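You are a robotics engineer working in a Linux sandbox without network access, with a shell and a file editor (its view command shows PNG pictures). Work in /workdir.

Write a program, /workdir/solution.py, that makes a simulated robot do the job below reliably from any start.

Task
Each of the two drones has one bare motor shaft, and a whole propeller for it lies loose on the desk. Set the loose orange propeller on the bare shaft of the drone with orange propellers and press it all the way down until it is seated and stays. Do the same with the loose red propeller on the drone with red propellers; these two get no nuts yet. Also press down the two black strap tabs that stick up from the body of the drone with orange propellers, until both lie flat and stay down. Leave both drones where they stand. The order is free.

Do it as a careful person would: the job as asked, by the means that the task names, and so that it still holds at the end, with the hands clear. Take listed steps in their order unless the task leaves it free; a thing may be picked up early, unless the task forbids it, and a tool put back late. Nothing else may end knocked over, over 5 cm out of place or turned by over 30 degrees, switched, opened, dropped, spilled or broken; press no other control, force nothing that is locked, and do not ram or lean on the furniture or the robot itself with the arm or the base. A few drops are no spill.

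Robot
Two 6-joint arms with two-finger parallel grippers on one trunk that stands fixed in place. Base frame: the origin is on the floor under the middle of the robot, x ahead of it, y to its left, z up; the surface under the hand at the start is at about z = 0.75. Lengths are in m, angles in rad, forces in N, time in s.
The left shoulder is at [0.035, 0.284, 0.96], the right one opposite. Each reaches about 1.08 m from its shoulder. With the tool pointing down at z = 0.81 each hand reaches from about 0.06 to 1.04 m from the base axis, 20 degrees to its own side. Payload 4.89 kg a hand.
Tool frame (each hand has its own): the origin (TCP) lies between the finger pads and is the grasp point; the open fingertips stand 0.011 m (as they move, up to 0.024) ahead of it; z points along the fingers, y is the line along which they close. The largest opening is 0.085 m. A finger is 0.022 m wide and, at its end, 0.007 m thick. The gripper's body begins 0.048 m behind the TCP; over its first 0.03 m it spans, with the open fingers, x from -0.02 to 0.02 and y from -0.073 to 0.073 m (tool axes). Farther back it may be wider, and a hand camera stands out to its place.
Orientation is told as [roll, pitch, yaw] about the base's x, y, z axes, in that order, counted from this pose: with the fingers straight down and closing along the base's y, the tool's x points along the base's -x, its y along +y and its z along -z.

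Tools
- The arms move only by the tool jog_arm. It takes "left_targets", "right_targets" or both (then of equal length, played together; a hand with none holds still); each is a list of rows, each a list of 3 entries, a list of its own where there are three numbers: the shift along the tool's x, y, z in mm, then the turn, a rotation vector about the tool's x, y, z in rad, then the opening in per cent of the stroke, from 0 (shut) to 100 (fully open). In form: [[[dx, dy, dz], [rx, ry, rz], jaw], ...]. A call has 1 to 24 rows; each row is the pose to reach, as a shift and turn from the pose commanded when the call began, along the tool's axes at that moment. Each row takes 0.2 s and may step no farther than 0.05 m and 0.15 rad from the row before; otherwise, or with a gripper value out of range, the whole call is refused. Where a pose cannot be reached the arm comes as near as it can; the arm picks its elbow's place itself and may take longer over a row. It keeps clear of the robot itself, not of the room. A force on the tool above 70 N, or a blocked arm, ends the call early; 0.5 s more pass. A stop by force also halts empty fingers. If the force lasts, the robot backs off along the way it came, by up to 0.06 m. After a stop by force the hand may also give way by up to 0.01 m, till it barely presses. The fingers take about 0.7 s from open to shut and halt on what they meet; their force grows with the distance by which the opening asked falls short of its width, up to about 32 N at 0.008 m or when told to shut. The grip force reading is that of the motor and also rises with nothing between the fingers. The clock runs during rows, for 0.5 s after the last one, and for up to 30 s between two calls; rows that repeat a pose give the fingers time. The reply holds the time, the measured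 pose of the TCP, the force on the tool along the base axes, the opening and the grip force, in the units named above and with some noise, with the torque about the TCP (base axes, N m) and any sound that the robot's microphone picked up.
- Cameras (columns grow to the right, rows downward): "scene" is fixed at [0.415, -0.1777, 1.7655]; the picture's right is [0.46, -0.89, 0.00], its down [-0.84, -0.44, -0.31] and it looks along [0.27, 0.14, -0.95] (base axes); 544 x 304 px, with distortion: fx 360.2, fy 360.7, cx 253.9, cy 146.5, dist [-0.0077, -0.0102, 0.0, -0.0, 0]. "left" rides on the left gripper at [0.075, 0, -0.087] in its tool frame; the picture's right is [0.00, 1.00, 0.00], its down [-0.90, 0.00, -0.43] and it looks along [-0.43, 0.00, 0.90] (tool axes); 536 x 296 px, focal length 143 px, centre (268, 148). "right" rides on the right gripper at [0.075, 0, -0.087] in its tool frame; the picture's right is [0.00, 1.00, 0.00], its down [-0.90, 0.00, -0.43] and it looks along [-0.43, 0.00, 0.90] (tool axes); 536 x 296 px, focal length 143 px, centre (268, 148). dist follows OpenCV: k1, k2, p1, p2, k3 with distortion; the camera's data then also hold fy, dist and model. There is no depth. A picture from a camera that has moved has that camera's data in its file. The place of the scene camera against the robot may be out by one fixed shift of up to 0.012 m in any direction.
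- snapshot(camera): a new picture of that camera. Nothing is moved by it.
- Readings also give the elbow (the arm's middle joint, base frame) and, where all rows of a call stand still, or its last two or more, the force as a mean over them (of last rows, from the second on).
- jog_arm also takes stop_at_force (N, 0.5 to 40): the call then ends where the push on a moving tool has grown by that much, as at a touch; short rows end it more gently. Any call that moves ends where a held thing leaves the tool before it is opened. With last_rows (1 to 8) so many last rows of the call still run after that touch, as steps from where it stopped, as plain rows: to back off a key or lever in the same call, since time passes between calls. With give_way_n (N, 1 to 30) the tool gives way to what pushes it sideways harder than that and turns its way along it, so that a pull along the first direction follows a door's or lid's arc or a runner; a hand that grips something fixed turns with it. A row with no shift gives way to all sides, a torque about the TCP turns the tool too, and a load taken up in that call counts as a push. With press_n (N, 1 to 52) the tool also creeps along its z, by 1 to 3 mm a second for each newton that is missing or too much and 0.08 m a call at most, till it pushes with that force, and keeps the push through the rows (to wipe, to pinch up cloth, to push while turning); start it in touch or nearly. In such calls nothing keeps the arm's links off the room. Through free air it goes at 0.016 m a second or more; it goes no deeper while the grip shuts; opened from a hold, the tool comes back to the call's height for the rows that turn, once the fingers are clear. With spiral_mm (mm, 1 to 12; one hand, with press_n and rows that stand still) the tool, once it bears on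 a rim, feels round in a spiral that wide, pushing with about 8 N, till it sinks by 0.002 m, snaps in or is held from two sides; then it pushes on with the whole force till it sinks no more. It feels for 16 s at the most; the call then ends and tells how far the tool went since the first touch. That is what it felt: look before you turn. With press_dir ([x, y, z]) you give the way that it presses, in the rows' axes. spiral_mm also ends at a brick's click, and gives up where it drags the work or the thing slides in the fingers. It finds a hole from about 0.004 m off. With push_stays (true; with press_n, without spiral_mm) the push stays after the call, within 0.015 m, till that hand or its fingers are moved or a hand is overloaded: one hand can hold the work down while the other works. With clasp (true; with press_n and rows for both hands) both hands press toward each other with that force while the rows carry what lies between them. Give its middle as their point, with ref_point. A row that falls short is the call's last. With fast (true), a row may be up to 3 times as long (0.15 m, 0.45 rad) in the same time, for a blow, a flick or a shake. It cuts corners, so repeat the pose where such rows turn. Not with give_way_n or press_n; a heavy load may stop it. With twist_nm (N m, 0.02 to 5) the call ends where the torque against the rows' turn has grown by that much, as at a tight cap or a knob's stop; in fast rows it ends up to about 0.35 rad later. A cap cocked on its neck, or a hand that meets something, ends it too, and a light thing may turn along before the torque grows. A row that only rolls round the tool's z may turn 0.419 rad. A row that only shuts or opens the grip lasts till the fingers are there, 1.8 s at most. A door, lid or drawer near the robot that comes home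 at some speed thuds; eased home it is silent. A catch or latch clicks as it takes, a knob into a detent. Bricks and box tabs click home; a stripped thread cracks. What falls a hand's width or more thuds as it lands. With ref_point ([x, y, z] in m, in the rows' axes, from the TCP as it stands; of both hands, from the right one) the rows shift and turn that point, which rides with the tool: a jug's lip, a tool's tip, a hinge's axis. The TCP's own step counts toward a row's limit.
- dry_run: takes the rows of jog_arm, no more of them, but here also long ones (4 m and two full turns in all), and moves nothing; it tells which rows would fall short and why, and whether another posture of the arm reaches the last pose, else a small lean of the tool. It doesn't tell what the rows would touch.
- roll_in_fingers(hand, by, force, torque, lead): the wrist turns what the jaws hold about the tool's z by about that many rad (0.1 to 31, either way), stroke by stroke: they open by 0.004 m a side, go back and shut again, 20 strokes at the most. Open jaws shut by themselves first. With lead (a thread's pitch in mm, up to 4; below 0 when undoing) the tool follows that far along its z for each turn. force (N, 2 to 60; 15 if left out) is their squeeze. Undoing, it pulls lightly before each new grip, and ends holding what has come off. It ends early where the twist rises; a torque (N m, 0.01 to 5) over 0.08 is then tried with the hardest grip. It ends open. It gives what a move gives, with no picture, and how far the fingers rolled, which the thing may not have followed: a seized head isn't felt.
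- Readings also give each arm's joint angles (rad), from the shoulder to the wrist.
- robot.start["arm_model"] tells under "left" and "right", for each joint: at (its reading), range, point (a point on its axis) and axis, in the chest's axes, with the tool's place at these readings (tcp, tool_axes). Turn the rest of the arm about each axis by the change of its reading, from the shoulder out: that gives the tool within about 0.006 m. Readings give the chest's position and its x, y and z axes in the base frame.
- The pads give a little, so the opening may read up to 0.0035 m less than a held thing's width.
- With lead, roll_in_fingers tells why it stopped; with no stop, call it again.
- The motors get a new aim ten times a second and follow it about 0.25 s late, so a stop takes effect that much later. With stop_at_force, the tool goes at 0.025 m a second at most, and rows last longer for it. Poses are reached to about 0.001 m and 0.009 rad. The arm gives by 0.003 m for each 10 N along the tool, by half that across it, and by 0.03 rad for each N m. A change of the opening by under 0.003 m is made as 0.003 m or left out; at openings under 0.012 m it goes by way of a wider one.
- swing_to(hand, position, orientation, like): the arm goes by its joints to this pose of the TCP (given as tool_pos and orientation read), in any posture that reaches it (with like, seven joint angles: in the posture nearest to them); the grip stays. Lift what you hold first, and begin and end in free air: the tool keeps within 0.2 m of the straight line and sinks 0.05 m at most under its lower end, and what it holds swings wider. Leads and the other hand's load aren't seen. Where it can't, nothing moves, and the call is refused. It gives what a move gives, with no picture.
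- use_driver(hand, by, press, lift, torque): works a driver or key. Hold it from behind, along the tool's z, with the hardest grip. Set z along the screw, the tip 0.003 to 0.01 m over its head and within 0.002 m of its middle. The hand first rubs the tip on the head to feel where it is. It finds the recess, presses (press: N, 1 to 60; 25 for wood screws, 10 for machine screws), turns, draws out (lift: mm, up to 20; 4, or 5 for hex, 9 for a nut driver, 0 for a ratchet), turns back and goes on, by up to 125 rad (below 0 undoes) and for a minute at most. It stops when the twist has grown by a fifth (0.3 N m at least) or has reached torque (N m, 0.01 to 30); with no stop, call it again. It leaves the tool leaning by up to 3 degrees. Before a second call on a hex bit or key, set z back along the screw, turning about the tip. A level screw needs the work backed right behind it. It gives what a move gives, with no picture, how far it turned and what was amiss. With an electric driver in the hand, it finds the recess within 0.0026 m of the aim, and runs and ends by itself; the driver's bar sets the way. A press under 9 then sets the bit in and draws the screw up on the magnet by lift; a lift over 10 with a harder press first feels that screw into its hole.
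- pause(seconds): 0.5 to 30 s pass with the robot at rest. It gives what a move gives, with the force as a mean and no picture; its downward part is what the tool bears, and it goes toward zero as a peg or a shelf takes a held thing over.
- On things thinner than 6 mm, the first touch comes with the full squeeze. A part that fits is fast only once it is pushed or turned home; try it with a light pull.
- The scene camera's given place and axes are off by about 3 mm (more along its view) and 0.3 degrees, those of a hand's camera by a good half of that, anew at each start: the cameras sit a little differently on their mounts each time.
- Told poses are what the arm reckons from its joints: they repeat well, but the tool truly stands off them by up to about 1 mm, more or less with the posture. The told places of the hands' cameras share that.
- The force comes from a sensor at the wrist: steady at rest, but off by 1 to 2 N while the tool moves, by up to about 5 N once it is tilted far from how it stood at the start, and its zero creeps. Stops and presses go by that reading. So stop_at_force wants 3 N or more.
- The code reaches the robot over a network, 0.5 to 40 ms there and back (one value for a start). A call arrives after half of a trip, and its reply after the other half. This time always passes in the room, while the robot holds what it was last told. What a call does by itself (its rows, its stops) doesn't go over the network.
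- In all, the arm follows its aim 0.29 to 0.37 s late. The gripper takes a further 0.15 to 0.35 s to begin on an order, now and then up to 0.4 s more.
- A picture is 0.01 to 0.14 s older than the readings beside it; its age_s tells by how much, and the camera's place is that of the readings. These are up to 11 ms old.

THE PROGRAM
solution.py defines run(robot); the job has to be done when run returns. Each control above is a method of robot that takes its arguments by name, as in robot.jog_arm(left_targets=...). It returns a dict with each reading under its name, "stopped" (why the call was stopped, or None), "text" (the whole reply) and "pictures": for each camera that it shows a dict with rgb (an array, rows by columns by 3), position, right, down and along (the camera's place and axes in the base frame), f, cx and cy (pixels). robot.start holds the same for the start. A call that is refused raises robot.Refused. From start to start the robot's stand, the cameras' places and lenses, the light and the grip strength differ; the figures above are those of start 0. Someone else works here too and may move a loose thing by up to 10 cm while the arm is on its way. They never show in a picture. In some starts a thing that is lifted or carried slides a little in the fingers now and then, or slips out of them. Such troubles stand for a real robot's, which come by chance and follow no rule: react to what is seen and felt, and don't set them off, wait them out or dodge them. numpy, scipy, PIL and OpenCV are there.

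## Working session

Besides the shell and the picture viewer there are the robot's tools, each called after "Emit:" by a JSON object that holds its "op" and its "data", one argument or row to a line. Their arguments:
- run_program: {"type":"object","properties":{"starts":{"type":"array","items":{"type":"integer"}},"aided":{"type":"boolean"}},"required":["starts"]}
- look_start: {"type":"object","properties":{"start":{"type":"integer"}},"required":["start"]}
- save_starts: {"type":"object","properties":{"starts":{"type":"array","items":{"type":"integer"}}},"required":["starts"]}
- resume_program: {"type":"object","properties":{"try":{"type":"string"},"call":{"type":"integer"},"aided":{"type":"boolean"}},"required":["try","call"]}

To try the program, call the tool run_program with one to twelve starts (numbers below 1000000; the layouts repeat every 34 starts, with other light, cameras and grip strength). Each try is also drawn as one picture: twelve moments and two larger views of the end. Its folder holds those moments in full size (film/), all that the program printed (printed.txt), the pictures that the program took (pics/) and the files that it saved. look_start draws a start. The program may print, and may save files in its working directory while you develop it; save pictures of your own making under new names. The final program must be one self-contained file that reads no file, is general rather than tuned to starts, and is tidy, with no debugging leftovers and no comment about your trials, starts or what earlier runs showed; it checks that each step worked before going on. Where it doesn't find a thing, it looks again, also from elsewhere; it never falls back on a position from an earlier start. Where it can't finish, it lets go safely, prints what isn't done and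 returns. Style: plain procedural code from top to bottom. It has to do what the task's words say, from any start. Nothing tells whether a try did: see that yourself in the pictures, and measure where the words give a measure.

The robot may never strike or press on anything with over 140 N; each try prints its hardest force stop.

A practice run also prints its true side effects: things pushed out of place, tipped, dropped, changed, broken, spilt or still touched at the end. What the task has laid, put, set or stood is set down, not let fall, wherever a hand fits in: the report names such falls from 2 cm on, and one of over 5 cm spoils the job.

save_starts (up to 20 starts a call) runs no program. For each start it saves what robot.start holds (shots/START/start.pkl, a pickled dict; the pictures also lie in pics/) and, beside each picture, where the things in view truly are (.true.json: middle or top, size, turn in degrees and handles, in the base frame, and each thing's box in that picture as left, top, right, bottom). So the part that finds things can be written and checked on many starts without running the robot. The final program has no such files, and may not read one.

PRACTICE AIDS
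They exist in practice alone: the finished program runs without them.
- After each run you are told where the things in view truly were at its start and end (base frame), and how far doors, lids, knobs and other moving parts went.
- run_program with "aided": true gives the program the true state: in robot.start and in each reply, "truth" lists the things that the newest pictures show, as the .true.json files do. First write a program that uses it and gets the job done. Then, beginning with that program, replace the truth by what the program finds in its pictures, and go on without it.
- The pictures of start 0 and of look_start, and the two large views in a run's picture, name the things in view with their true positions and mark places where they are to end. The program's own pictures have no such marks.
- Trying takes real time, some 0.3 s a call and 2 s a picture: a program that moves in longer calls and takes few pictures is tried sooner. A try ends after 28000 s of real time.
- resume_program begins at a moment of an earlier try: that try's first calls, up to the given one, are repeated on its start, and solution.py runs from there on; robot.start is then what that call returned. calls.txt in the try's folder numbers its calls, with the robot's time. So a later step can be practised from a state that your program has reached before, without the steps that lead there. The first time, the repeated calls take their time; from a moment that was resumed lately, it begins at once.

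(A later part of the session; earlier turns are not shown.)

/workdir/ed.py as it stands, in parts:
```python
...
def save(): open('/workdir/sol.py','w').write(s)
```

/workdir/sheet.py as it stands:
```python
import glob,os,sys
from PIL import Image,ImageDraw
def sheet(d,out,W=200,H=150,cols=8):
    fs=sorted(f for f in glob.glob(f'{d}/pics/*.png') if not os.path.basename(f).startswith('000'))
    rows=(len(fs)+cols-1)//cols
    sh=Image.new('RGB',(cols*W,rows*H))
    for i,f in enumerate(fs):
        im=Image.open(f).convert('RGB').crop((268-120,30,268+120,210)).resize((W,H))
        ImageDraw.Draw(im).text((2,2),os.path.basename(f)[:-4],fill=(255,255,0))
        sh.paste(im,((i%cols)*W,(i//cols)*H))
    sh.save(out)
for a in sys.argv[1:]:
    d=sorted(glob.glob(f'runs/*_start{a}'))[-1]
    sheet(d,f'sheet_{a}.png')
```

Emit:
{"op": "run_program", "data": {
  "starts": [85,86,87,88,89,90,91,92,93,94,95,96]
}}

```text
start 85: the program ran to its end; ended at 169 s after 96 calls; force stops 0; side effects: none; picture: runs/107_start85/film.png
truly, at the start (base frame, m): amber drone nose port motor middle [0.695, -0.155, 0.776], turned to -0.0 degrees (shut 0.0, open 360.0); red drone nose starboard motor middle [0.715, 0.259, 0.776], turned to 0.0 degrees (shut 0.0, open 360.0); amber drone nose strap tab middle [0.789, -0.025, 0.808], turned to 70.0 degrees (shut 0.0, open 70.0); amber drone tail strap tab middle [0.814, -0.151, 0.817], turned to 70.0 degrees (shut 0.0, open 70.0); red nose starboard propeller middle [0.713, 0.421, 0.754], turned -90.0 degrees; red drone nose strap tab middle [0.777, 0.197, 0.796], turned to -0.0 degrees (shut 0.0, open 70.0); tied strap bundle middle [0.831, 0.297, 0.77], turned -88.0 degrees; red tail starboard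 propeller middle [0.844, 0.249, 0.786], turned -90.0 degrees; red drone nose battery strap middle [0.772, 0.172, 0.79], slid to -0.0 (shut -0.003, open 0.003); red drone tail starboard motor middle [0.847, 0.237, 0.776], turned to -0.3 degrees (shut 0.0, open 360.0); red-propeller drone middle [0.767, 0.159, 0.777], turned -99.0 degrees; red drone tail battery strap middle [0.811, 0.14, 0.792], slid to -0.0 (shut -0.003, open 0.003); red drone power socket middle [0.865, 0.149, 0.807], turned to 8.0 degrees (shut -15.0, open 45.0); red drone tail strap tab middle [0.807, 0.115, 0.797], turned to -0.0 degrees (shut 0.0, open 70.0); red drone power wires middle [0.854, 0.144, 0.788], turned to -0.0 degrees (shut -10.0, open 10.0); neck strap middle [0.93, 0.31, 0.763], its own corners [[0.939, 0.439, 0.751], [0.87, 0.351, 0.753], [0.87, 0.351, 0.774], [0.942, 0.439, 0.772]], 36% lying open
truly, at the end (base frame, m): amber drone nose port motor middle [0.696, -0.156, 0.774], turned to -1.0 degrees (shut 0.0, open 360.0); red drone nose starboard motor middle [0.717, 0.26, 0.776], turned to 2.0 degrees (shut 0.0, open 360.0); amber drone nose strap tab middle [0.783, -0.056, 0.811], turned to -0.0 degrees (shut 0.0, open 70.0); amber drone tail strap tab middle [0.819, -0.117, 0.812], turned to -0.0 degrees (shut 0.0, open 70.0); drone video goggles middle [0.743, -0.542, 0.801], turned -20.0 degrees; red nose starboard propeller middle [0.716, 0.248, 0.786], turned -53.0 degrees; tied strap bundle middle [0.831, 0.297, 0.77], turned -88.0 degrees; red drone nose strap tab middle [0.777, 0.197, 0.796], turned to -0.0 degrees (shut 0.0, open 70.0); amber nose port propeller middle [0.692, -0.171, 0.786], turned -101.0 degrees; padded pouch middle [0.87, -0.327, 0.77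]; red drone nose battery strap middle [0.772, 0.172, 0.79], slid to -0.0 (shut -0.003, open 0.003); red tail starboard propeller middle [0.845, 0.248, 0.786], turned -90.0 degrees; yellow battery plug middle [0.899, 0.474, 0.754], turned -180.0 degrees; yellow battery black lead middle [0.893, 0.549, 0.758]; red drone tail starboard motor middle [0.848, 0.236, 0.776], turned to 1.1 degrees (shut 0.0, open 360.0); red-propeller drone middle [0.766, 0.159, 0.777], turned -100.0 degrees
truly, parts that move: amber drone nose port motor turns from 0 (shut) to 360 (open) degrees: -0 at the start, -1 to -0 on the way, -1 at the end; red drone nose starboard motor turns from 0 (shut) to 360 (open) degrees: 0 at the start, 0 to 2 on the way, 2 at the end; amber drone nose strap tab turns from 0 (shut) to 70 (open) degrees: 70 at the start, -0 to 70 on the way, -0 at the end; amber drone tail strap tab turns from 0 (shut) to 70 (open) degrees: 70 at the start, -0 to 70 on the way, -0 at the end; red drone nose strap tab turns from 0 (shut) to 70 (open) degrees: -0 at the start, -0 to -0 on the way, -0 at the end; red drone nose battery strap slides from -3 (shut) to 3 (open) mm: -0 at the start, -0 to -0 on the way, -0 at the end; red drone tail starboard motor turns from 0 (shut) to 360 (open) degrees: -0.3 at the start, -0.3 to 1.1 on the way, 1.1 at the end; red drone tail battery strap slides from -3 (shut) to 3 (open) mm: -0 at the start, -0 to -0 on the way, -0 at the end
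Both propellers are seated and both tabs lie flat.

start 86: the program ran to its end; ended at 155 s after 92 calls; force stops 0; side effects: none; picture: runs/107_start86/film.png
truly, at the start (base frame, m): amber drone nose port motor middle [0.745, -0.205, 0.776], turned to -0.0 degrees (shut 0.0, open 360.0); red drone nose starboard motor middle [0.765, 0.209, 0.776], turned to 0.0 degrees (shut 0.0, open 360.0); amber drone nose strap tab middle [0.839, -0.075, 0.808], turned to 70.0 degrees (shut 0.0, open 70.0); amber drone tail strap tab middle [0.864, -0.201, 0.817], turned to 70.0 degrees (shut 0.0, open 70.0); amber nose port propeller middle [0.75, -0.396, 0.757], turned -90.0 degrees; amber tail port propeller middle [0.868, -0.221, 0.788], turned -90.0 degrees; amber drone nose battery strap middle [0.831, -0.13, 0.797], slid to -0.0 (shut -0.003, open 0.003); amber drone tail battery strap middle [0.873, -0.146, 0.797], slid to -0.0 (shut -0.003, open 0.003); amber-propeller drone middle [0.825, -0.126, 0.777], turned -99.0 degrees; amber drone power socket middle [0.921, -0.149, 0.805], turned to 32.0 degrees (shut -15.0, open 45.0); padded pouch middle [0.92, -0.377, 0.77]; amber drone power wires middle [0.91, -0.141, 0.787], turned to -0.0 degrees (shut -10.0, open 10.0); desk pad middle [0.825, -0.097, 0.751], turned -89.0 degrees; amber nose starboard propeller middle [0.777, -0.012, 0.788], turned -90.0 degrees; amber drone nose starboard motor middle [0.773, -0.024, 0.776], turned to -0.1 degrees (shut 0.0, open 360.0); red drone nose strap tab middle [0.827, 0.147, 0.796], turned to -0.0 degrees (shut 0.0, open 70.0)
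truly, at the end (base frame, m): amber drone nose port motor middle [0.746, -0.206, 0.774], turned to 0.3 degrees (shut 0.0, open 360.0); red drone nose starboard motor middle [0.766, 0.21, 0.776], turned to 1.8 degrees (shut 0.0, open 360.0); amber drone nose strap tab middle [0.833, -0.106, 0.811], turned to -0.0 degrees (shut 0.0, open 70.0); amber drone tail strap tab middle [0.869, -0.166, 0.812], turned to -0.0 degrees (shut 0.0, open 70.0); drone video goggles middle [0.793, -0.592, 0.801], turned -20.0 degrees; amber nose port propeller middle [0.742, -0.221, 0.786], turned -100.0 degrees; red nose starboard propeller middle [0.766, 0.198, 0.786], turned -54.0 degrees; padded pouch middle [0.92, -0.377, 0.77]; propeller nut middle [0.878, -0.226, 0.798], turned -89.0 degrees; amber tail port propeller middle [0.869, -0.219, 0.79], turned -89.0 degrees; tied strap bundle middle [0.881, 0.247, 0.77], turned -88.0 degrees; amber drone tail port motor middle [0.879, -0.226, 0.778], turned to -0.0 degrees (shut 0.0, open 360.0)
truly, parts that move: amber drone nose port motor turns from 0 (shut) to 360 (open) degrees: -0 at the start, -0 to 2.3 on the way, 0.3 at the end; red drone nose starboard motor turns from 0 (shut) to 360 (open) degrees: 0 at the start, 0 to 1.8 on the way, 1.8 at the end; amber drone nose strap tab turns from 0 (shut) to 70 (open) degrees: 70 at the start, -0 to 70 on the way, -0 at the end; amber drone tail strap tab turns from 0 (shut) to 70 (open) degrees: 70 at the start, -0 to 70 on the way, -0 at the end; amber drone nose battery strap slides from -3 (shut) to 3 (open) mm: -0 at the start, -0 to 0.2 on the way, 0.1 at the end; amber drone tail battery strap slides from -3 (shut) to 3 (open) mm: -0 at the start, -0 to 0.1 on the way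, 0.1 at the end; amber drone power socket turns from -15 (shut) to 45 (open) degrees: 32 at the start, 32 to 32 on the way, 32 at the end; amber drone power wires turns from -10 (shut) to 10 (open) degrees: -0 at the start, -0 to -0 on the way, -0 at the end
Both propellers are seated and both tabs lie flat.

start 87: the program ran to its end; ended at 193 s after 122 calls; force stops 0; side effects: none; picture: runs/107_start87/film.png
truly, at the start (base frame, m): amber drone nose port motor middle [0.695, -0.205, 0.776], turned to -0.0 degrees (shut 0.0, open 360.0); red drone nose starboard motor middle [0.715, 0.209, 0.776], turned to 0.0 degrees (shut 0.0, open 360.0); amber drone nose strap tab middle [0.789, -0.075, 0.808], turned to 70.0 degrees (shut 0.0, open 70.0); amber drone tail strap tab middle [0.814, -0.201, 0.817], turned to 70.0 degrees (shut 0.0, open 70.0); red drone nose strap tab middle [0.777, 0.147, 0.796], turned to -0.0 degrees (shut 0.0, open 70.0); red drone nose battery strap middle [0.772, 0.122, 0.79], slid to -0.0 (shut -0.003, open 0.003); red nose starboard propeller middle [0.713, 0.371, 0.754], turned -90.0 degrees; tied strap bundle middle [0.831, 0.247, 0.77], turned -88.0 degrees; red tail starboard propeller middle [0.844, 0.199, 0.786], turned -90.0 degrees; red drone tail starboard motor middle [0.847, 0.187, 0.776], turned to -0.3 degrees (shut 0.0, open 360.0); red-propeller drone middle [0.767, 0.109, 0.777], turned -99.0 degrees; red drone tail battery strap middle [0.811, 0.09, 0.792], slid to -0.0 (shut -0.003, open 0.003); amber nose port propeller middle [0.7, -0.396, 0.757], turned -90.0 degrees; red drone tail strap tab middle [0.807, 0.065, 0.797], turned to -0.0 degrees (shut 0.0, open 70.0); red drone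 power socket middle [0.865, 0.099, 0.807], turned to 8.0 degrees (shut -15.0, open 45.0); red nose port propeller middle [0.69, 0.019, 0.786], turned -89.0 degrees
truly, at the end (base frame, m): amber drone nose port motor middle [0.696, -0.207, 0.774], turned to -1.6 degrees (shut 0.0, open 360.0); red drone nose starboard motor middle [0.716, 0.21, 0.776], turned to 1.8 degrees (shut 0.0, open 360.0); amber drone nose strap tab middle [0.782, -0.106, 0.811], turned to -0.0 degrees (shut 0.0, open 70.0); amber drone tail strap tab middle [0.819, -0.166, 0.812], turned to -0.0 degrees (shut 0.0, open 70.0); drone video goggles middle [0.743, -0.592, 0.801], turned -20.0 degrees; amber nose port propeller middle [0.692, -0.222, 0.786], turned -102.0 degrees; red nose starboard propeller middle [0.716, 0.198, 0.786], turned -54.0 degrees; padded pouch middle [0.87, -0.377, 0.77]; propeller nut middle [0.829, -0.226, 0.798], turned -88.0 degrees; amber tail port propeller middle [0.819, -0.219, 0.79], turned -88.0 degrees; yellow battery black lead middle [0.893, 0.498, 0.758]; tied strap bundle middle [0.831, 0.247, 0.77], turned -88.0 degrees; amber drone tail port motor middle [0.829, -0.226, 0.778], turned to 0.0 degrees (shut 0.0, open 360.0); yellow battery red lead middle [0.901, 0.499, 0.762]; yellow battery plug middle [0.899, 0.424, 0.754], turned -180.0 degrees; red drone nose strap tab middle [0.777, 0.147, 0.796], turned to -0.0 degrees (shut 0.0, open 70.0)
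truly, parts that move: amber drone nose port motor turns from 0 (shut) to 360 (open) degrees: -0 at the start, -1.6 to -0 on the way, -1.6 at the end; red drone nose starboard motor turns from 0 (shut) to 360 (open) degrees: 0 at the start, 0 to 1.8 on the way, 1.8 at the end; amber drone nose strap tab turns from 0 (shut) to 70 (open) degrees: 70 at the start, -0 to 70 on the way, -0 at the end; amber drone tail strap tab turns from 0 (shut) to 70 (open) degrees: 70 at the start, -0 to 70 on the way, -0 at the end; red drone nose strap tab turns from 0 (shut) to 70 (open) degrees: -0 at the start, -0 to -0 on the way, -0 at the end; red drone nose battery strap slides from -3 (shut) to 3 (open) mm: -0 at the start, -0 to -0 on the way, -0 at the end; red drone tail starboard motor turns from 0 (shut) to 360 (open) degrees: -0.3 at the start, -0.3 to 0.5 on the way, 0.5 at the end; red drone tail battery strap slides from -3 (shut) to 3 (open) mm: -0 at the start, -0 to -0 on the way, -0 at the end
Both propellers are seated and both tabs lie flat.

start 88: the program ran to its end; ended at 469 s after 292 calls; force stops 0; side effects: none; picture: runs/107_start88/film.png
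truly, at the start (base frame, m): amber drone nose port motor middle [0.695, -0.155, 0.776], turned to -0.0 degrees (shut 0.0, open 360.0); red drone nose starboard motor middle [0.715, 0.259, 0.776], turned to 0.0 degrees (shut 0.0, open 360.0); amber drone nose strap tab middle [0.789, -0.025, 0.808], turned to 70.0 degrees (shut 0.0, open 70.0); amber drone tail strap tab middle [0.814, -0.151, 0.817], turned to 70.0 degrees (shut 0.0, open 70.0); red nose port propeller middle [0.69, 0.069, 0.786], turned -89.0 degrees; red drone nose port motor middle [0.686, 0.081, 0.775], turned to 0.3 degrees (shut 0.0, open 360.0); red drone nose strap tab middle [0.777, 0.197, 0.796], turned to -0.0 degrees (shut 0.0, open 70.0); red drone nose battery strap middle [0.772, 0.172, 0.79], slid to -0.0 (shut -0.003, open 0.003); red-propeller drone middle [0.767, 0.159, 0.777], turned -99.0 degrees; amber nose starboard propeller middle [0.727, 0.038, 0.788], turned -90.0 degrees; amber drone nose starboard motor middle [0.723, 0.026, 0.776], turned to -0.1 degrees (shut 0.0, open 360.0); red drone tail strap tab middle [0.807, 0.115, 0.797], turned to -0.0 degrees (shut 0.0, open 70.0); red drone tail battery strap middle [0.812, 0.14, 0.792], slid to -0.0 (shut -0.003, open 0.003); amber nose port propeller middle [0.7, -0.346, 0.757], turned -90.0 degrees; red tail port propeller middle [0.814, 0.071, 0.786], turned -90.0 degrees; red drone power socket middle [0.865, 0.149, 0.807], turned to 8.0 degrees (shut -15.0, open 45.0)
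truly, at the end (base frame, m): amber drone nose port motor middle [0.697, -0.158, 0.774], turned to 11.1 degrees (shut 0.0, open 360.0); red drone nose starboard motor middle [0.718, 0.259, 0.776], turned to 1.8 degrees (shut 0.0, open 360.0); amber drone nose strap tab middle [0.781, -0.056, 0.811], turned to -0.0 degrees (shut 0.0, open 70.0); amber drone tail strap tab middle [0.819, -0.116, 0.812], turned to -0.0 degrees (shut 0.0, open 70.0); drone video goggles middle [0.743, -0.542, 0.801], turned -20.0 degrees; red nose starboard propeller middle [0.717, 0.248, 0.786], turned -53.0 degrees; tied strap bundle middle [0.831, 0.297, 0.77], turned -88.0 degrees; red drone nose strap tab middle [0.778, 0.197, 0.796], turned to -0.0 degrees (shut 0.0, open 70.0); amber nose port propeller middle [0.684, -0.148, 0.785], turned 141.0 degrees; padded pouch middle [0.87, -0.327, 0.77]; red drone nose battery strap middle [0.773, 0.172, 0.79], slid to -0.0 (shut -0.003, open 0.003); red tail starboard propeller middle [0.846, 0.248, 0.786], turned -90.0 degrees; yellow battery plug middle [0.899, 0.474, 0.754], turned -180.0 degrees; yellow battery black lead middle [0.893, 0.548, 0.758]; red drone tail starboard motor middle [0.849, 0.235, 0.776], turned to 1.1 degrees (shut 0.0, open 360.0); yellow battery red lead middle [0.901, 0.549, 0.762]
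truly, parts that move: amber drone nose port motor turns from 0 (shut) to 360 (open) degrees: -0 at the start, -6.4 to 12.9 on the way, 11.1 at the end; red drone nose starboard motor turns from 0 (shut) to 360 (open) degrees: 0 at the start, 0 to 1.8 on the way, 1.8 at the end; amber drone nose strap tab turns from 0 (shut) to 70 (open) degrees: 70 at the start, -0 to 70 on the way, -0 at the end; amber drone tail strap tab turns from 0 (shut) to 70 (open) degrees: 70 at the start, -0 to 70 on the way, -0 at the end; red drone nose port motor turns from 0 (shut) to 360 (open) degrees: 0.3 at the start, 0.3 to 0.3 on the way, 0.3 at the end; red drone nose strap tab turns from 0 (shut) to 70 (open) degrees: -0 at the start, -0 to -0 on the way, -0 at the end; red drone nose battery strap slides from -3 (shut) to 3 (open) mm: -0 at the start, -0 to -0 on the way, -0 at the end; amber drone nose starboard motor turns from 0 (shut) to 360 (open) degrees: -0.1 at the start, -2.4 to -0.1 on the way, -2.4 at the end
Both propellers are seated and both tabs lie flat.

start 89: the program ran to its end; ended at 178 s after 101 calls; force stops 0; side effects: none; picture: runs/107_start89/film.png
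truly, at the start (base frame, m): amber drone nose port motor middle [0.745, -0.205, 0.776], turned to -0.0 degrees (shut 0.0, open 360.0); red drone nose starboard motor middle [0.765, 0.209, 0.776], turned to 0.0 degrees (shut 0.0, open 360.0); amber drone nose strap tab middle [0.839, -0.075, 0.808], turned to 70.0 degrees (shut 0.0, open 70.0); amber drone tail strap tab middle [0.864, -0.201, 0.817], turned to 70.0 degrees (shut 0.0, open 70.0); amber nose port propeller middle [0.75, -0.396, 0.757], turned -90.0 degrees; red nose port propeller middle [0.74, 0.019, 0.786], turned -89.0 degrees; drone video goggles middle [0.793, -0.592, 0.801], turned -20.0 degrees; red drone nose port motor middle [0.736, 0.031, 0.775], turned to 0.3 degrees (shut 0.0, open 360.0); red drone nose strap tab middle [0.827, 0.147, 0.796], turned to -0.0 degrees (shut 0.0, open 70.0); red drone nose battery strap middle [0.822, 0.122, 0.79], slid to -0.0 (shut -0.003, open 0.003); padded pouch middle [0.92, -0.377, 0.77]; amber nose starboard propeller middle [0.777, -0.012, 0.788], turned -90.0 degrees; red-propeller drone middle [0.817, 0.109, 0.777], turned -99.0 degrees; amber drone nose starboard motor middle [0.773, -0.024, 0.776], turned to -0.1 degrees (shut 0.0, open 360.0); amber tail port propeller middle [0.868, -0.221, 0.788], turned -90.0 degrees; red drone tail strap tab middle [0.857, 0.065, 0.797], turned to -0.0 degrees (shut 0.0, open 70.0)
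truly, at the end (base frame, m): amber drone nose port motor middle [0.749, -0.208, 0.776], turned to -5.5 degrees (shut 0.0, open 360.0); red drone nose starboard motor middle [0.768, 0.21, 0.776], turned to 9.9 degrees (shut 0.0, open 360.0); amber drone nose strap tab middle [0.834, -0.105, 0.81], turned to -0.0 degrees (shut 0.0, open 70.0); amber drone tail strap tab middle [0.872, -0.165, 0.81], turned to -0.0 degrees (shut 0.0, open 70.0); drone video goggles middle [0.793, -0.592, 0.801], turned -20.0 degrees; amber nose port propeller middle [0.746, -0.223, 0.788], turned -100.0 degrees; red nose starboard propeller middle [0.768, 0.198, 0.786], turned -54.0 degrees; padded pouch middle [0.92, -0.377, 0.77]; propeller nut middle [0.882, -0.224, 0.795], turned -87.0 degrees; amber tail port propeller middle [0.873, -0.218, 0.788], turned -87.0 degrees; tied strap bundle middle [0.881, 0.247, 0.77], turned -88.0 degrees
truly, parts that move: amber drone nose port motor turns from 0 (shut) to 360 (open) degrees: -0 at the start, -5.5 to 0.3 on the way, -5.5 at the end; red drone nose starboard motor turns from 0 (shut) to 360 (open) degrees: 0 at the start, -2.1 to 9.9 on the way, 9.9 at the end; amber drone nose strap tab turns from 0 (shut) to 70 (open) degrees: 70 at the start, -0 to 70 on the way, -0 at the end; amber drone tail strap tab turns from 0 (shut) to 70 (open) degrees: 70 at the start, -0 to 70 on the way, -0 at the end; red drone nose port motor turns from 0 (shut) to 360 (open) degrees: 0.3 at the start, 0.3 to 0.3 on the way, 0.3 at the end; red drone nose strap tab turns from 0 (shut) to 70 (open) degrees: -0 at the start, -0 to -0 on the way, -0 at the end; red drone nose battery strap slides from -3 (shut) to 3 (open) mm: -0 at the start, -0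 to -0 on the way, -0 at the end; amber drone nose starboard motor turns from 0 (shut) to 360 (open) degrees: -0.1 at the start, -2 to -0.1 on the way, -2 at the end
Both propellers are seated and both tabs lie flat.

start 90: the program ran to its end; ended at 312 s after 191 calls; force stops 0; side effects: none; picture: runs/107_start90/film.png
truly, at the start (base frame, m): amber drone nose port motor middle [0.695, -0.205, 0.776], turned to -0.0 degrees (shut 0.0, open 360.0); red drone nose starboard motor middle [0.715, 0.209, 0.776], turned to 0.0 degrees (shut 0.0, open 360.0); amber drone nose strap tab middle [0.789, -0.075, 0.808], turned to 70.0 degrees (shut 0.0, open 70.0); amber drone tail strap tab middle [0.814, -0.201, 0.817], turned to 70.0 degrees (shut 0.0, open 70.0); amber nose port propeller middle [0.7, -0.396, 0.757], turned -90.0 degrees; red nose port propeller middle [0.69, 0.019, 0.786], turned -89.0 degrees; padded pouch middle [0.87, -0.377, 0.77]; amber tail port propeller middle [0.818, -0.221, 0.788], turned -90.0 degrees; drone video goggles middle [0.743, -0.592, 0.801], turned -20.0 degrees; red drone nose port motor middle [0.686, 0.031, 0.775], turned to 0.3 degrees (shut 0.0, open 360.0); red drone nose strap tab middle [0.777, 0.147, 0.796], turned to -0.0 degrees (shut 0.0, open 70.0); amber drone tail port motor middle [0.827, -0.228, 0.776], turned to -0.0 degrees (shut 0.0, open 360.0); red drone nose battery strap middle [0.772, 0.122, 0.79], slid to -0.0 (shut -0.003, open 0.003); red-propeller drone middle [0.767, 0.109, 0.777], turned -99.0 degrees; amber drone nose battery strap middle [0.781, -0.13, 0.797], slid to -0.0 (shut -0.003, open 0.003); amber drone tail battery strap middle [0.823, -0.146, 0.797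], slid to -0.0 (shut -0.003, open 0.003)
truly, at the end (base frame, m): amber drone nose port motor middle [0.697, -0.206, 0.776], turned to -4.6 degrees (shut 0.0, open 360.0); red drone nose starboard motor middle [0.716, 0.21, 0.776], turned to 5.6 degrees (shut 0.0, open 360.0); amber drone nose strap tab middle [0.784, -0.105, 0.81], turned to -0.0 degrees (shut 0.0, open 70.0); amber drone tail strap tab middle [0.821, -0.166, 0.81], turned to -0.0 degrees (shut 0.0, open 70.0); drone video goggles middle [0.743, -0.592, 0.801], turned -20.0 degrees; amber nose port propeller middle [0.694, -0.222, 0.788], turned -100.0 degrees; red nose starboard propeller middle [0.716, 0.198, 0.786], turned -51.0 degrees; padded pouch middle [0.87, -0.377, 0.77]; propeller nut middle [0.83, -0.225, 0.795], turned -88.0 degrees; tied strap bundle middle [0.829, 0.248, 0.77], turned -89.0 degrees; amber tail port propeller middle [0.821, -0.218, 0.788], turned -88.0 degrees; yellow battery black lead middle [0.893, 0.498, 0.758]; yellow battery red lead middle [0.901, 0.499, 0.762]; yellow battery plug middle [0.899, 0.424, 0.754], turned -180.0 degrees; amber drone tail port motor middle [0.83, -0.225, 0.776], turned to -0.0 degrees (shut 0.0, open 360.0); red drone nose strap tab middle [0.775, 0.146, 0.796], turned to -0.0 degrees (shut 0.0, open 70.0)
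truly, parts that move: amber drone nose port motor turns from 0 (shut) to 360 (open) degrees: -0 at the start, -4.6 to -0 on the way, -4.6 at the end; red drone nose starboard motor turns from 0 (shut) to 360 (open) degrees: 0 at the start, -0.2 to 5.6 on the way, 5.6 at the end; amber drone nose strap tab turns from 0 (shut) to 70 (open) degrees: 70 at the start, -0 to 70 on the way, -0 at the end; amber drone tail strap tab turns from 0 (shut) to 70 (open) degrees: 70 at the start, -0 to 70 on the way, -0 at the end; red drone nose port motor turns from 0 (shut) to 360 (open) degrees: 0.3 at the start, 0.3 to 1.3 on the way, 1.3 at the end; red drone nose strap tab turns from 0 (shut) to 70 (open) degrees: -0 at the start, -0 to -0 on the way, -0 at the end; amber drone tail port motor turns from 0 (shut) to 360 (open) degrees: -0 at the start, -0 to -0 on the way, -0 at the end; red drone nose battery strap slides from -3 (shut) to 3 (open) mm: -0 at the start, -0 to -0 on the way, -0 at the end
Both propellers are seated and both tabs lie flat.

start 91: the program ran to its end; ended at 454 s after 286 calls; force stops 0; side effects: none; picture: runs/107_start91/film.png
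truly, at the start (base frame, m): amber drone nose port motor middle [0.745, -0.205, 0.776], turned to -0.0 degrees (shut 0.0, open 360.0); red drone nose starboard motor middle [0.765, 0.209, 0.776], turned to 0.0 degrees (shut 0.0, open 360.0); amber drone nose strap tab middle [0.839, -0.075, 0.808], turned to 70.0 degrees (shut 0.0, open 70.0); amber drone tail strap tab middle [0.864, -0.201, 0.817], turned to 70.0 degrees (shut 0.0, open 70.0); amber nose port propeller middle [0.75, -0.396, 0.757], turned -90.0 degrees; red nose port propeller middle [0.74, 0.019, 0.786], turned -89.0 degrees; red drone nose port motor middle [0.736, 0.031, 0.775], turned to 0.3 degrees (shut 0.0, open 360.0); amber drone nose battery strap middle [0.831, -0.13, 0.797], slid to -0.0 (shut -0.003, open 0.003); red drone nose strap tab middle [0.827, 0.147, 0.796], turned to -0.0 degrees (shut 0.0, open 70.0); amber tail port propeller middle [0.868, -0.221, 0.788], turned -90.0 degrees; red drone nose battery strap middle [0.822, 0.122, 0.79], slid to -0.0 (shut -0.003, open 0.003); amber drone tail port motor middle [0.877, -0.228, 0.776], turned to -0.0 degrees (shut 0.0, open 360.0); amber drone tail battery strap middle [0.873, -0.146, 0.797], slid to -0.0 (shut -0.003, open 0.003); amber-propeller drone middle [0.825, -0.126, 0.777], turned -99.0 degrees; red-propeller drone middle [0.817, 0.109, 0.777], turned -99.0 degrees; amber nose starboard propeller middle [0.777, -0.012, 0.788], turned -90.0 degrees
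truly, at the end (base frame, m): amber drone nose port motor middle [0.746, -0.206, 0.774], turned to 12.3 degrees (shut 0.0, open 360.0); red drone nose starboard motor middle [0.766, 0.209, 0.776], turned to -1.9 degrees (shut 0.0, open 360.0); amber drone nose strap tab middle [0.832, -0.106, 0.811], turned to -0.0 degrees (shut 0.0, open 70.0); amber drone tail strap tab middle [0.869, -0.167, 0.812], turned to -0.0 degrees (shut 0.0, open 70.0); drone video goggles middle [0.793, -0.592, 0.801], turned -20.0 degrees; amber nose port propeller middle [0.741, -0.221, 0.786], turned -102.0 degrees; red nose starboard propeller middle [0.765, 0.198, 0.786], turned -57.0 degrees; padded pouch middle [0.92, -0.377, 0.77]; propeller nut middle [0.878, -0.226, 0.798], turned -89.0 degrees; amber tail port propeller middle [0.869, -0.219, 0.79], turned -89.0 degrees; tied strap bundle middle [0.881, 0.247, 0.77], turned -88.0 degrees
truly, parts that move: amber drone nose port motor turns from 0 (shut) to 360 (open) degrees: -0 at the start, -0 to 17.2 on the way, 12.3 at the end; red drone nose starboard motor turns from 0 (shut) to 360 (open) degrees: 0 at the start, -1.9 to 0.3 on the way, -1.9 at the end; amber drone nose strap tab turns from 0 (shut) to 70 (open) degrees: 70 at the start, -0 to 70 on the way, -0 at the end; amber drone tail strap tab turns from 0 (shut) to 70 (open) degrees: 70 at the start, -0 to 70 on the way, -0 at the end; red drone nose port motor turns from 0 (shut) to 360 (open) degrees: 0.3 at the start, 0.3 to 0.3 on the way, 0.3 at the end; amber drone nose battery strap slides from -3 (shut) to 3 (open) mm: -0 at the start, -0 to 0.2 on the way, 0.2 at the end; red drone nose strap tab turns from 0 (shut) to 70 (open) degrees: -0 at the start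, -0 to -0 on the way, -0 at the end; red drone nose battery strap slides from -3 (shut) to 3 (open) mm: -0 at the start, -0 to -0 on the way, -0 at the end
Both propellers are seated and both tabs lie flat.

start 92: the program ran to its end; ended at 172 s after 105 calls; force stops 0; side effects: none; picture: runs/107_start92/film.png
truly, at the start (base frame, m): amber drone nose port motor middle [0.695, -0.205, 0.776], turned to -0.0 degrees (shut 0.0, open 360.0); red drone nose starboard motor middle [0.715, 0.209, 0.776], turned to 0.0 degrees (shut 0.0, open 360.0); amber drone nose strap tab middle [0.789, -0.075, 0.808], turned to 70.0 degrees (shut 0.0, open 70.0); amber drone tail strap tab middle [0.814, -0.201, 0.817], turned to 70.0 degrees (shut 0.0, open 70.0); amber nose port propeller middle [0.7, -0.396, 0.757], turned -90.0 degrees; amber tail port propeller middle [0.818, -0.221, 0.788], turned -90.0 degrees; amber drone tail port motor middle [0.827, -0.228, 0.776], turned to -0.0 degrees (shut 0.0, open 360.0); red nose port propeller middle [0.69, 0.019, 0.786], turned -89.0 degrees; amber drone nose battery strap middle [0.781, -0.13, 0.797], slid to -0.0 (shut -0.003, open 0.003); red drone nose port motor middle [0.686, 0.031, 0.775], turned to 0.3 degrees (shut 0.0, open 360.0); padded pouch middle [0.87, -0.377, 0.77]; drone video goggles middle [0.743, -0.592, 0.801], turned -20.0 degrees; red drone nose strap tab middle [0.777, 0.147, 0.796], turned to -0.0 degrees (shut 0.0, open 70.0); amber drone tail battery strap middle [0.823, -0.146, 0.797], slid to -0.0 (shut -0.003, open 0.003); red drone nose battery strap middle [0.772, 0.122, 0.79], slid to -0.0 (shut -0.003, open 0.003); amber-propeller drone middle [0.775, -0.126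, 0.777], turned -99.0 degrees
truly, at the end (base frame, m): amber drone nose port motor middle [0.695, -0.206, 0.774], turned to 5.4 degrees (shut 0.0, open 360.0); red drone nose starboard motor middle [0.716, 0.209, 0.776], turned to 0.4 degrees (shut 0.0, open 360.0); amber drone nose strap tab middle [0.782, -0.106, 0.811], turned to -0.0 degrees (shut 0.0, open 70.0); amber drone tail strap tab middle [0.818, -0.167, 0.812], turned to -0.0 degrees (shut 0.0, open 70.0); drone video goggles middle [0.743, -0.592, 0.801], turned -20.0 degrees; amber nose port propeller middle [0.691, -0.221, 0.786], turned -102.0 degrees; red nose starboard propeller middle [0.715, 0.198, 0.786], turned -57.0 degrees; padded pouch middle [0.87, -0.377, 0.77]; propeller nut middle [0.827, -0.227, 0.798], turned -89.0 degrees; amber tail port propeller middle [0.818, -0.22, 0.79], turned -89.0 degrees; yellow battery black lead middle [0.893, 0.498, 0.758]; tied strap bundle middle [0.831, 0.247, 0.77], turned -88.0 degrees; amber drone tail port motor middle [0.828, -0.227, 0.778], turned to -0.0 degrees (shut 0.0, open 360.0); yellow battery red lead middle [0.901, 0.499, 0.762]; yellow battery plug middle [0.899, 0.424, 0.754], turned -180.0 degrees; red drone nose strap tab middle [0.777, 0.147, 0.796], turned to -0.0 degrees (shut 0.0, open 70.0)
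truly, parts that move: amber drone nose port motor turns from 0 (shut) to 360 (open) degrees: -0 at the start, -0 to 7 on the way, 5.4 at the end; red drone nose starboard motor turns from 0 (shut) to 360 (open) degrees: 0 at the start, 0 to 0.4 on the way, 0.4 at the end; amber drone nose strap tab turns from 0 (shut) to 70 (open) degrees: 70 at the start, -0 to 70 on the way, -0 at the end; amber drone tail strap tab turns from 0 (shut) to 70 (open) degrees: 70 at the start, -0 to 70 on the way, -0 at the end; amber drone tail port motor turns from 0 (shut) to 360 (open) degrees: -0 at the start, -0 to -0 on the way, -0 at the end; amber drone nose battery strap slides from -3 (shut) to 3 (open) mm: -0 at the start, -0 to 0.3 on the way, 0.3 at the end; red drone nose port motor turns from 0 (shut) to 360 (open) degrees: 0.3 at the start, 0.3 to 0.3 on the way, 0.3 at the end; red drone nose strap tab turns from 0 (shut) to 70 (open) degrees: -0 at the start, -0 to -0 on the way, -0 at the end
Both propellers are seated and both tabs lie flat.

start 93: the program ran to its end; ended at 187 s after 107 calls; force stops 0; side effects: none; picture: runs/107_start93/film.png
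truly, at the start (base frame, m): amber drone nose port motor middle [0.745, -0.205, 0.776], turned to -0.0 degrees (shut 0.0, open 360.0); red drone nose starboard motor middle [0.765, 0.209, 0.776], turned to 0.0 degrees (shut 0.0, open 360.0); amber drone nose strap tab middle [0.839, -0.075, 0.808], turned to 70.0 degrees (shut 0.0, open 70.0); amber drone tail strap tab middle [0.864, -0.201, 0.817], turned to 70.0 degrees (shut 0.0, open 70.0); amber nose port propeller middle [0.75, -0.396, 0.757], turned -90.0 degrees; red drone nose strap tab middle [0.827, 0.147, 0.796], turned to -0.0 degrees (shut 0.0, open 70.0); red drone nose battery strap middle [0.822, 0.122, 0.79], slid to -0.0 (shut -0.003, open 0.003); red nose port propeller middle [0.74, 0.019, 0.786], turned -89.0 degrees; red-propeller drone middle [0.817, 0.109, 0.777], turned -99.0 degrees; red drone nose port motor middle [0.736, 0.031, 0.775], turned to 0.3 degrees (shut 0.0, open 360.0); red nose starboard propeller middle [0.763, 0.371, 0.754], turned -90.0 degrees; red drone tail battery strap middle [0.861, 0.09, 0.792], slid to -0.0 (shut -0.003, open 0.003); red drone tail strap tab middle [0.857, 0.065, 0.797], turned to -0.0 degrees (shut 0.0, open 70.0); red tail starboard propeller middle [0.894, 0.199, 0.786], turned -90.0 degrees; tied strap bundle middle [0.881, 0.247, 0.77], turned -88.0 degrees; red drone tail starboard motor middle [0.897, 0.187, 0.776], turned to -0.3 degrees (shut 0.0, open 360.0)
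truly, at the end (base frame, m): amber drone nose port motor middle [0.746, -0.207, 0.774], turned to 0.1 degrees (shut 0.0, open 360.0); red drone nose starboard motor middle [0.766, 0.209, 0.776], turned to -1.9 degrees (shut 0.0, open 360.0); amber drone nose strap tab middle [0.832, -0.106, 0.811], turned to -0.0 degrees (shut 0.0, open 70.0); amber drone tail strap tab middle [0.869, -0.166, 0.812], turned to -0.0 degrees (shut 0.0, open 70.0); drone video goggles middle [0.793, -0.592, 0.801], turned -20.0 degrees; amber nose port propeller middle [0.742, -0.222, 0.786], turned -101.0 degrees; red nose starboard propeller middle [0.766, 0.198, 0.786], turned -53.0 degrees; padded pouch middle [0.92, -0.377, 0.77]; propeller nut middle [0.879, -0.226, 0.798], turned -88.0 degrees; amber tail port propeller middle [0.869, -0.219, 0.79], turned -88.0 degrees; tied strap bundle middle [0.881, 0.247, 0.77], turned -88.0 degrees
truly, parts that move: amber drone nose port motor turns from 0 (shut) to 360 (open) degrees: -0 at the start, -0 to 1.7 on the way, 0.1 at the end; red drone nose starboard motor turns from 0 (shut) to 360 (open) degrees: 0 at the start, -1.9 to 0 on the way, -1.9 at the end; amber drone nose strap tab turns from 0 (shut) to 70 (open) degrees: 70 at the start, -0 to 70 on the way, -0 at the end; amber drone tail strap tab turns from 0 (shut) to 70 (open) degrees: 70 at the start, -0 to 70 on the way, -0 at the end; red drone nose strap tab turns from 0 (shut) to 70 (open) degrees: -0 at the start, -0 to -0 on the way, -0 at the end; red drone nose battery strap slides from -3 (shut) to 3 (open) mm: -0 at the start, -0 to -0 on the way, -0 at the end; red drone nose port motor turns from 0 (shut) to 360 (open) degrees: 0.3 at the start, 0.3 to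 0.3 on the way, 0.3 at the end; red drone tail battery strap slides from -3 (shut) to 3 (open) mm: -0 at the start, -0 to -0 on the way, -0 at the end
Both propellers are seated and both tabs lie flat.

start 94: the program ran to its end; ended at 208 s after 132 calls; force stops 0; side effects: none; picture: runs/107_start94/film.png
truly, at the start (base frame, m): amber drone nose port motor middle [0.695, -0.205, 0.776], turned to -0.0 degrees (shut 0.0, open 360.0); red drone nose starboard motor middle [0.715, 0.209, 0.776], turned to 0.0 degrees (shut 0.0, open 360.0); amber drone nose strap tab middle [0.789, -0.075, 0.808], turned to 70.0 degrees (shut 0.0, open 70.0); amber drone tail strap tab middle [0.814, -0.201, 0.817], turned to 70.0 degrees (shut 0.0, open 70.0); red drone nose strap tab middle [0.777, 0.147, 0.796], turned to -0.0 degrees (shut 0.0, open 70.0); red drone nose battery strap middle [0.772, 0.122, 0.79], slid to -0.0 (shut -0.003, open 0.003); red nose port propeller middle [0.69, 0.019, 0.786], turned -89.0 degrees; amber nose port propeller middle [0.7, -0.396, 0.757], turned -90.0 degrees; red-propeller drone middle [0.767, 0.109, 0.777], turned -99.0 degrees; red drone nose port motor middle [0.686, 0.031, 0.775], turned to 0.3 degrees (shut 0.0, open 360.0); red drone tail battery strap middle [0.811, 0.09, 0.792], slid to -0.0 (shut -0.003, open 0.003); red drone tail strap tab middle [0.807, 0.065, 0.797], turned to -0.0 degrees (shut 0.0, open 70.0); red tail starboard propeller middle [0.844, 0.199, 0.786], turned -90.0 degrees; amber tail port propeller middle [0.818, -0.221, 0.788], turned -90.0 degrees; red drone tail starboard motor middle [0.847, 0.187, 0.776], turned to -0.3 degrees (shut 0.0, open 360.0); tied strap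 bundle middle [0.831, 0.247, 0.77], turned -88.0 degrees
truly, at the end (base frame, m): amber drone nose port motor middle [0.695, -0.207, 0.774], turned to -5.3 degrees (shut 0.0, open 360.0); red drone nose starboard motor middle [0.717, 0.21, 0.776], turned to -2.7 degrees (shut 0.0, open 360.0); amber drone nose strap tab middle [0.782, -0.106, 0.811], turned to -0.0 degrees (shut 0.0, open 70.0); amber drone tail strap tab middle [0.819, -0.167, 0.812], turned to -0.0 degrees (shut 0.0, open 70.0); drone video goggles middle [0.743, -0.592, 0.801], turned -20.0 degrees; amber nose port propeller middle [0.692, -0.222, 0.786], turned -101.0 degrees; red nose starboard propeller middle [0.717, 0.198, 0.786], turned -52.0 degrees; padded pouch middle [0.87, -0.377, 0.77]; propeller nut middle [0.828, -0.226, 0.798], turned -89.0 degrees; amber tail port propeller middle [0.819, -0.22, 0.79], turned -89.0 degrees; yellow battery black lead middle [0.893, 0.498, 0.758]; tied strap bundle middle [0.831, 0.247, 0.77], turned -88.0 degrees; amber drone tail port motor middle [0.829, -0.226, 0.778], turned to -0.0 degrees (shut 0.0, open 360.0); yellow battery red lead middle [0.901, 0.499, 0.762]; yellow battery plug middle [0.899, 0.424, 0.754], turned -180.0 degrees; red drone nose strap tab middle [0.777, 0.147, 0.796], turned to -0.0 degrees (shut 0.0, open 70.0)
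truly, parts that move: amber drone nose port motor turns from 0 (shut) to 360 (open) degrees: -0 at the start, -6.1 to -0 on the way, -5.3 at the end; red drone nose starboard motor turns from 0 (shut) to 360 (open) degrees: 0 at the start, -2.7 to 0.1 on the way, -2.7 at the end; amber drone nose strap tab turns from 0 (shut) to 70 (open) degrees: 70 at the start, -0 to 70 on the way, -0 at the end; amber drone tail strap tab turns from 0 (shut) to 70 (open) degrees: 70 at the start, -0 to 70 on the way, -0 at the end; red drone nose strap tab turns from 0 (shut) to 70 (open) degrees: -0 at the start, -0 to -0 on the way, -0 at the end; red drone nose battery strap slides from -3 (shut) to 3 (open) mm: -0 at the start, -0 to -0 on the way, -0 at the end; red drone nose port motor turns from 0 (shut) to 360 (open) degrees: 0.3 at the start, 0.3 to 0.3 on the way, 0.3 at the end; red drone tail battery strap slides from -3 (shut) to 3 (open) mm: -0 at the start, -0 to -0 on the way, -0 at the end
Both propellers are seated and both tabs lie flat.

start 95: the program ran to its end; ended at 157 s after 90 calls; force stops 0; side effects: none; picture: runs/107_start95/film.png
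truly, at the start (base frame, m): amber drone nose port motor middle [0.745, -0.205, 0.776], turned to -0.0 degrees (shut 0.0, open 360.0); red drone nose starboard motor middle [0.765, 0.209, 0.776], turned to 0.0 degrees (shut 0.0, open 360.0); amber drone nose strap tab middle [0.839, -0.075, 0.808], turned to 70.0 degrees (shut 0.0, open 70.0); amber drone tail strap tab middle [0.864, -0.201, 0.817], turned to 70.0 degrees (shut 0.0, open 70.0); red nose port propeller middle [0.74, 0.019, 0.786], turned -89.0 degrees; red drone nose port motor middle [0.736, 0.031, 0.775], turned to 0.3 degrees (shut 0.0, open 360.0); red drone nose strap tab middle [0.827, 0.147, 0.796], turned to -0.0 degrees (shut 0.0, open 70.0); red drone nose battery strap middle [0.822, 0.122, 0.79], slid to -0.0 (shut -0.003, open 0.003); amber nose starboard propeller middle [0.777, -0.012, 0.788], turned -90.0 degrees; red-propeller drone middle [0.817, 0.109, 0.777], turned -99.0 degrees; amber nose port propeller middle [0.75, -0.396, 0.757], turned -90.0 degrees; amber drone nose starboard motor middle [0.773, -0.024, 0.776], turned to -0.1 degrees (shut 0.0, open 360.0); red drone tail strap tab middle [0.857, 0.065, 0.797], turned to -0.0 degrees (shut 0.0, open 70.0); red drone tail battery strap middle [0.861, 0.09, 0.792], slid to -0.0 (shut -0.003, open 0.003); green craft mat middle [0.836, -0.002, 0.754], turned -87.0 degrees; drone video goggles middle [0.793, -0.592, 0.801], turned -20.0 degrees
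truly, at the end (base frame, m): amber drone nose port motor middle [0.746, -0.206, 0.774], turned to -2.0 degrees (shut 0.0, open 360.0); red drone nose starboard motor middle [0.766, 0.21, 0.776], turned to 0.2 degrees (shut 0.0, open 360.0); amber drone nose strap tab middle [0.833, -0.106, 0.811], turned to -0.0 degrees (shut 0.0, open 70.0); amber drone tail strap tab middle [0.869, -0.167, 0.812], turned to -0.0 degrees (shut 0.0, open 70.0); drone video goggles middle [0.793, -0.592, 0.801], turned -20.0 degrees; amber nose port propeller middle [0.742, -0.221, 0.786], turned -101.0 degrees; red nose starboard propeller middle [0.766, 0.198, 0.786], turned -53.0 degrees; padded pouch middle [0.92, -0.377, 0.77]; propeller nut middle [0.878, -0.226, 0.798], turned -89.0 degrees; amber tail port propeller middle [0.869, -0.219, 0.79], turned -89.0 degrees; tied strap bundle middle [0.881, 0.247, 0.77], turned -88.0 degrees
truly, parts that move: amber drone nose port motor turns from 0 (shut) to 360 (open) degrees: -0 at the start, -2 to -0 on the way, -2 at the end; red drone nose starboard motor turns from 0 (shut) to 360 (open) degrees: 0 at the start, 0 to 0.6 on the way, 0.2 at the end; amber drone nose strap tab turns from 0 (shut) to 70 (open) degrees: 70 at the start, -0 to 70 on the way, -0 at the end; amber drone tail strap tab turns from 0 (shut) to 70 (open) degrees: 70 at the start, -0 to 70 on the way, -0 at the end; red drone nose port motor turns from 0 (shut) to 360 (open) degrees: 0.3 at the start, 0.3 to 0.3 on the way, 0.3 at the end; red drone nose strap tab turns from 0 (shut) to 70 (open) degrees: -0 at the start, -0 to -0 on the way, -0 at the end; red drone nose battery strap slides from -3 (shut) to 3 (open) mm: -0 at the start, -0 to -0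 on the way, -0 at the end; amber drone nose starboard motor turns from 0 (shut) to 360 (open) degrees: -0.1 at the start, -1.2 to -0.1 on the way, -1.2 at the end
Both propellers are seated and both tabs lie flat.

start 96: the program ran to its end; ended at 186 s after 116 calls; force stops 0; side effects: none; picture: runs/107_start96/film.png
truly, at the start (base frame, m): amber drone nose port motor middle [0.695, -0.205, 0.776], turned to -0.0 degrees (shut 0.0, open 360.0); red drone nose starboard motor middle [0.715, 0.209, 0.776], turned to 0.0 degrees (shut 0.0, open 360.0); amber drone nose strap tab middle [0.789, -0.075, 0.808], turned to 70.0 degrees (shut 0.0, open 70.0); amber drone tail strap tab middle [0.814, -0.201, 0.817], turned to 70.0 degrees (shut 0.0, open 70.0); red nose port propeller middle [0.69, 0.019, 0.786], turned -89.0 degrees; red drone nose port motor middle [0.686, 0.031, 0.775], turned to 0.3 degrees (shut 0.0, open 360.0); red drone nose strap tab middle [0.777, 0.147, 0.796], turned to -0.0 degrees (shut 0.0, open 70.0); amber nose port propeller middle [0.7, -0.396, 0.757], turned -90.0 degrees; red drone nose battery strap middle [0.772, 0.122, 0.79], slid to -0.0 (shut -0.003, open 0.003); red-propeller drone middle [0.767, 0.109, 0.777], turned -99.0 degrees; amber nose starboard propeller middle [0.727, -0.012, 0.788], turned -90.0 degrees; amber drone nose battery strap middle [0.781, -0.13, 0.797], slid to -0.0 (shut -0.003, open 0.003); amber tail port propeller middle [0.818, -0.221, 0.788], turned -90.0 degrees; amber drone nose starboard motor middle [0.723, -0.024, 0.776], turned to -0.1 degrees (shut 0.0, open 360.0); amber drone tail port motor middle [0.827, -0.228, 0.776], turned to -0.0 degrees (shut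 0.0, open 360.0); red drone tail strap tab middle [0.807, 0.065, 0.797], turned to -0.0 degrees (shut 0.0, open 70.0)
truly, at the end (base frame, m): amber drone nose port motor middle [0.696, -0.207, 0.774], turned to 9.0 degrees (shut 0.0, open 360.0); red drone nose starboard motor middle [0.717, 0.21, 0.776], turned to 6.1 degrees (shut 0.0, open 360.0); amber drone nose strap tab middle [0.782, -0.106, 0.811], turned to -0.0 degrees (shut 0.0, open 70.0); amber drone tail strap tab middle [0.819, -0.166, 0.812], turned to -0.0 degrees (shut 0.0, open 70.0); drone video goggles middle [0.743, -0.592, 0.801], turned -20.0 degrees; amber nose port propeller middle [0.692, -0.222, 0.786], turned -102.0 degrees; red nose starboard propeller middle [0.716, 0.198, 0.786], turned -54.0 degrees; padded pouch middle [0.87, -0.377, 0.77]; propeller nut middle [0.829, -0.226, 0.798], turned -88.0 degrees; amber tail port propeller middle [0.819, -0.219, 0.79], turned -88.0 degrees; yellow battery black lead middle [0.893, 0.498, 0.758]; tied strap bundle middle [0.831, 0.247, 0.77], turned -88.0 degrees; amber drone tail port motor middle [0.829, -0.225, 0.778], turned to -0.0 degrees (shut 0.0, open 360.0); yellow battery red lead middle [0.901, 0.499, 0.762]; yellow battery plug middle [0.899, 0.424, 0.754], turned -180.0 degrees; red drone nose strap tab middle [0.777, 0.147, 0.796], turned to -0.0 degrees (shut 0.0, open 70.0)
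truly, parts that move: amber drone nose port motor turns from 0 (shut) to 360 (open) degrees: -0 at the start, -0 to 11.9 on the way, 9 at the end; red drone nose starboard motor turns from 0 (shut) to 360 (open) degrees: 0 at the start, 0 to 6.1 on the way, 6.1 at the end; amber drone nose strap tab turns from 0 (shut) to 70 (open) degrees: 70 at the start, -0 to 70 on the way, -0 at the end; amber drone tail strap tab turns from 0 (shut) to 70 (open) degrees: 70 at the start, -0 to 70 on the way, -0 at the end; red drone nose port motor turns from 0 (shut) to 360 (open) degrees: 0.3 at the start, 0.3 to 0.3 on the way, 0.3 at the end; red drone nose strap tab turns from 0 (shut) to 70 (open) degrees: -0 at the start, -0 to -0 on the way, -0 at the end; red drone nose battery strap slides from -3 (shut) to 3 (open) mm: -0 at the start, -0 to -0 on the way, -0 at the end; amber drone nose battery strap slides from -3 (shut) to 3 (open) mm: -0 at the start, -0 to 0.1 on the way, 0.1 at the end
Both propellers are seated and both tabs lie flat.
```

```bash
cd /workdir; python sheet.py 88 90 91 87 94 96; python - <<'E'
from PIL import Image
ims=[Image.open(f'sheet_{a}.png') for a in (87,94,96)]
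print([i.size for i in ims])
sh=Image.new('RGB',(1600,sum(i.size[1]+10 for i in ims)),'white'); y=0
for i in ims: sh.paste(i,(0,y)); y+=i.size[1]+10
sh.save('sheet_multi.png')
E
```

```text
[(1600, 600), (1600, 600), (1600, 600)]
```

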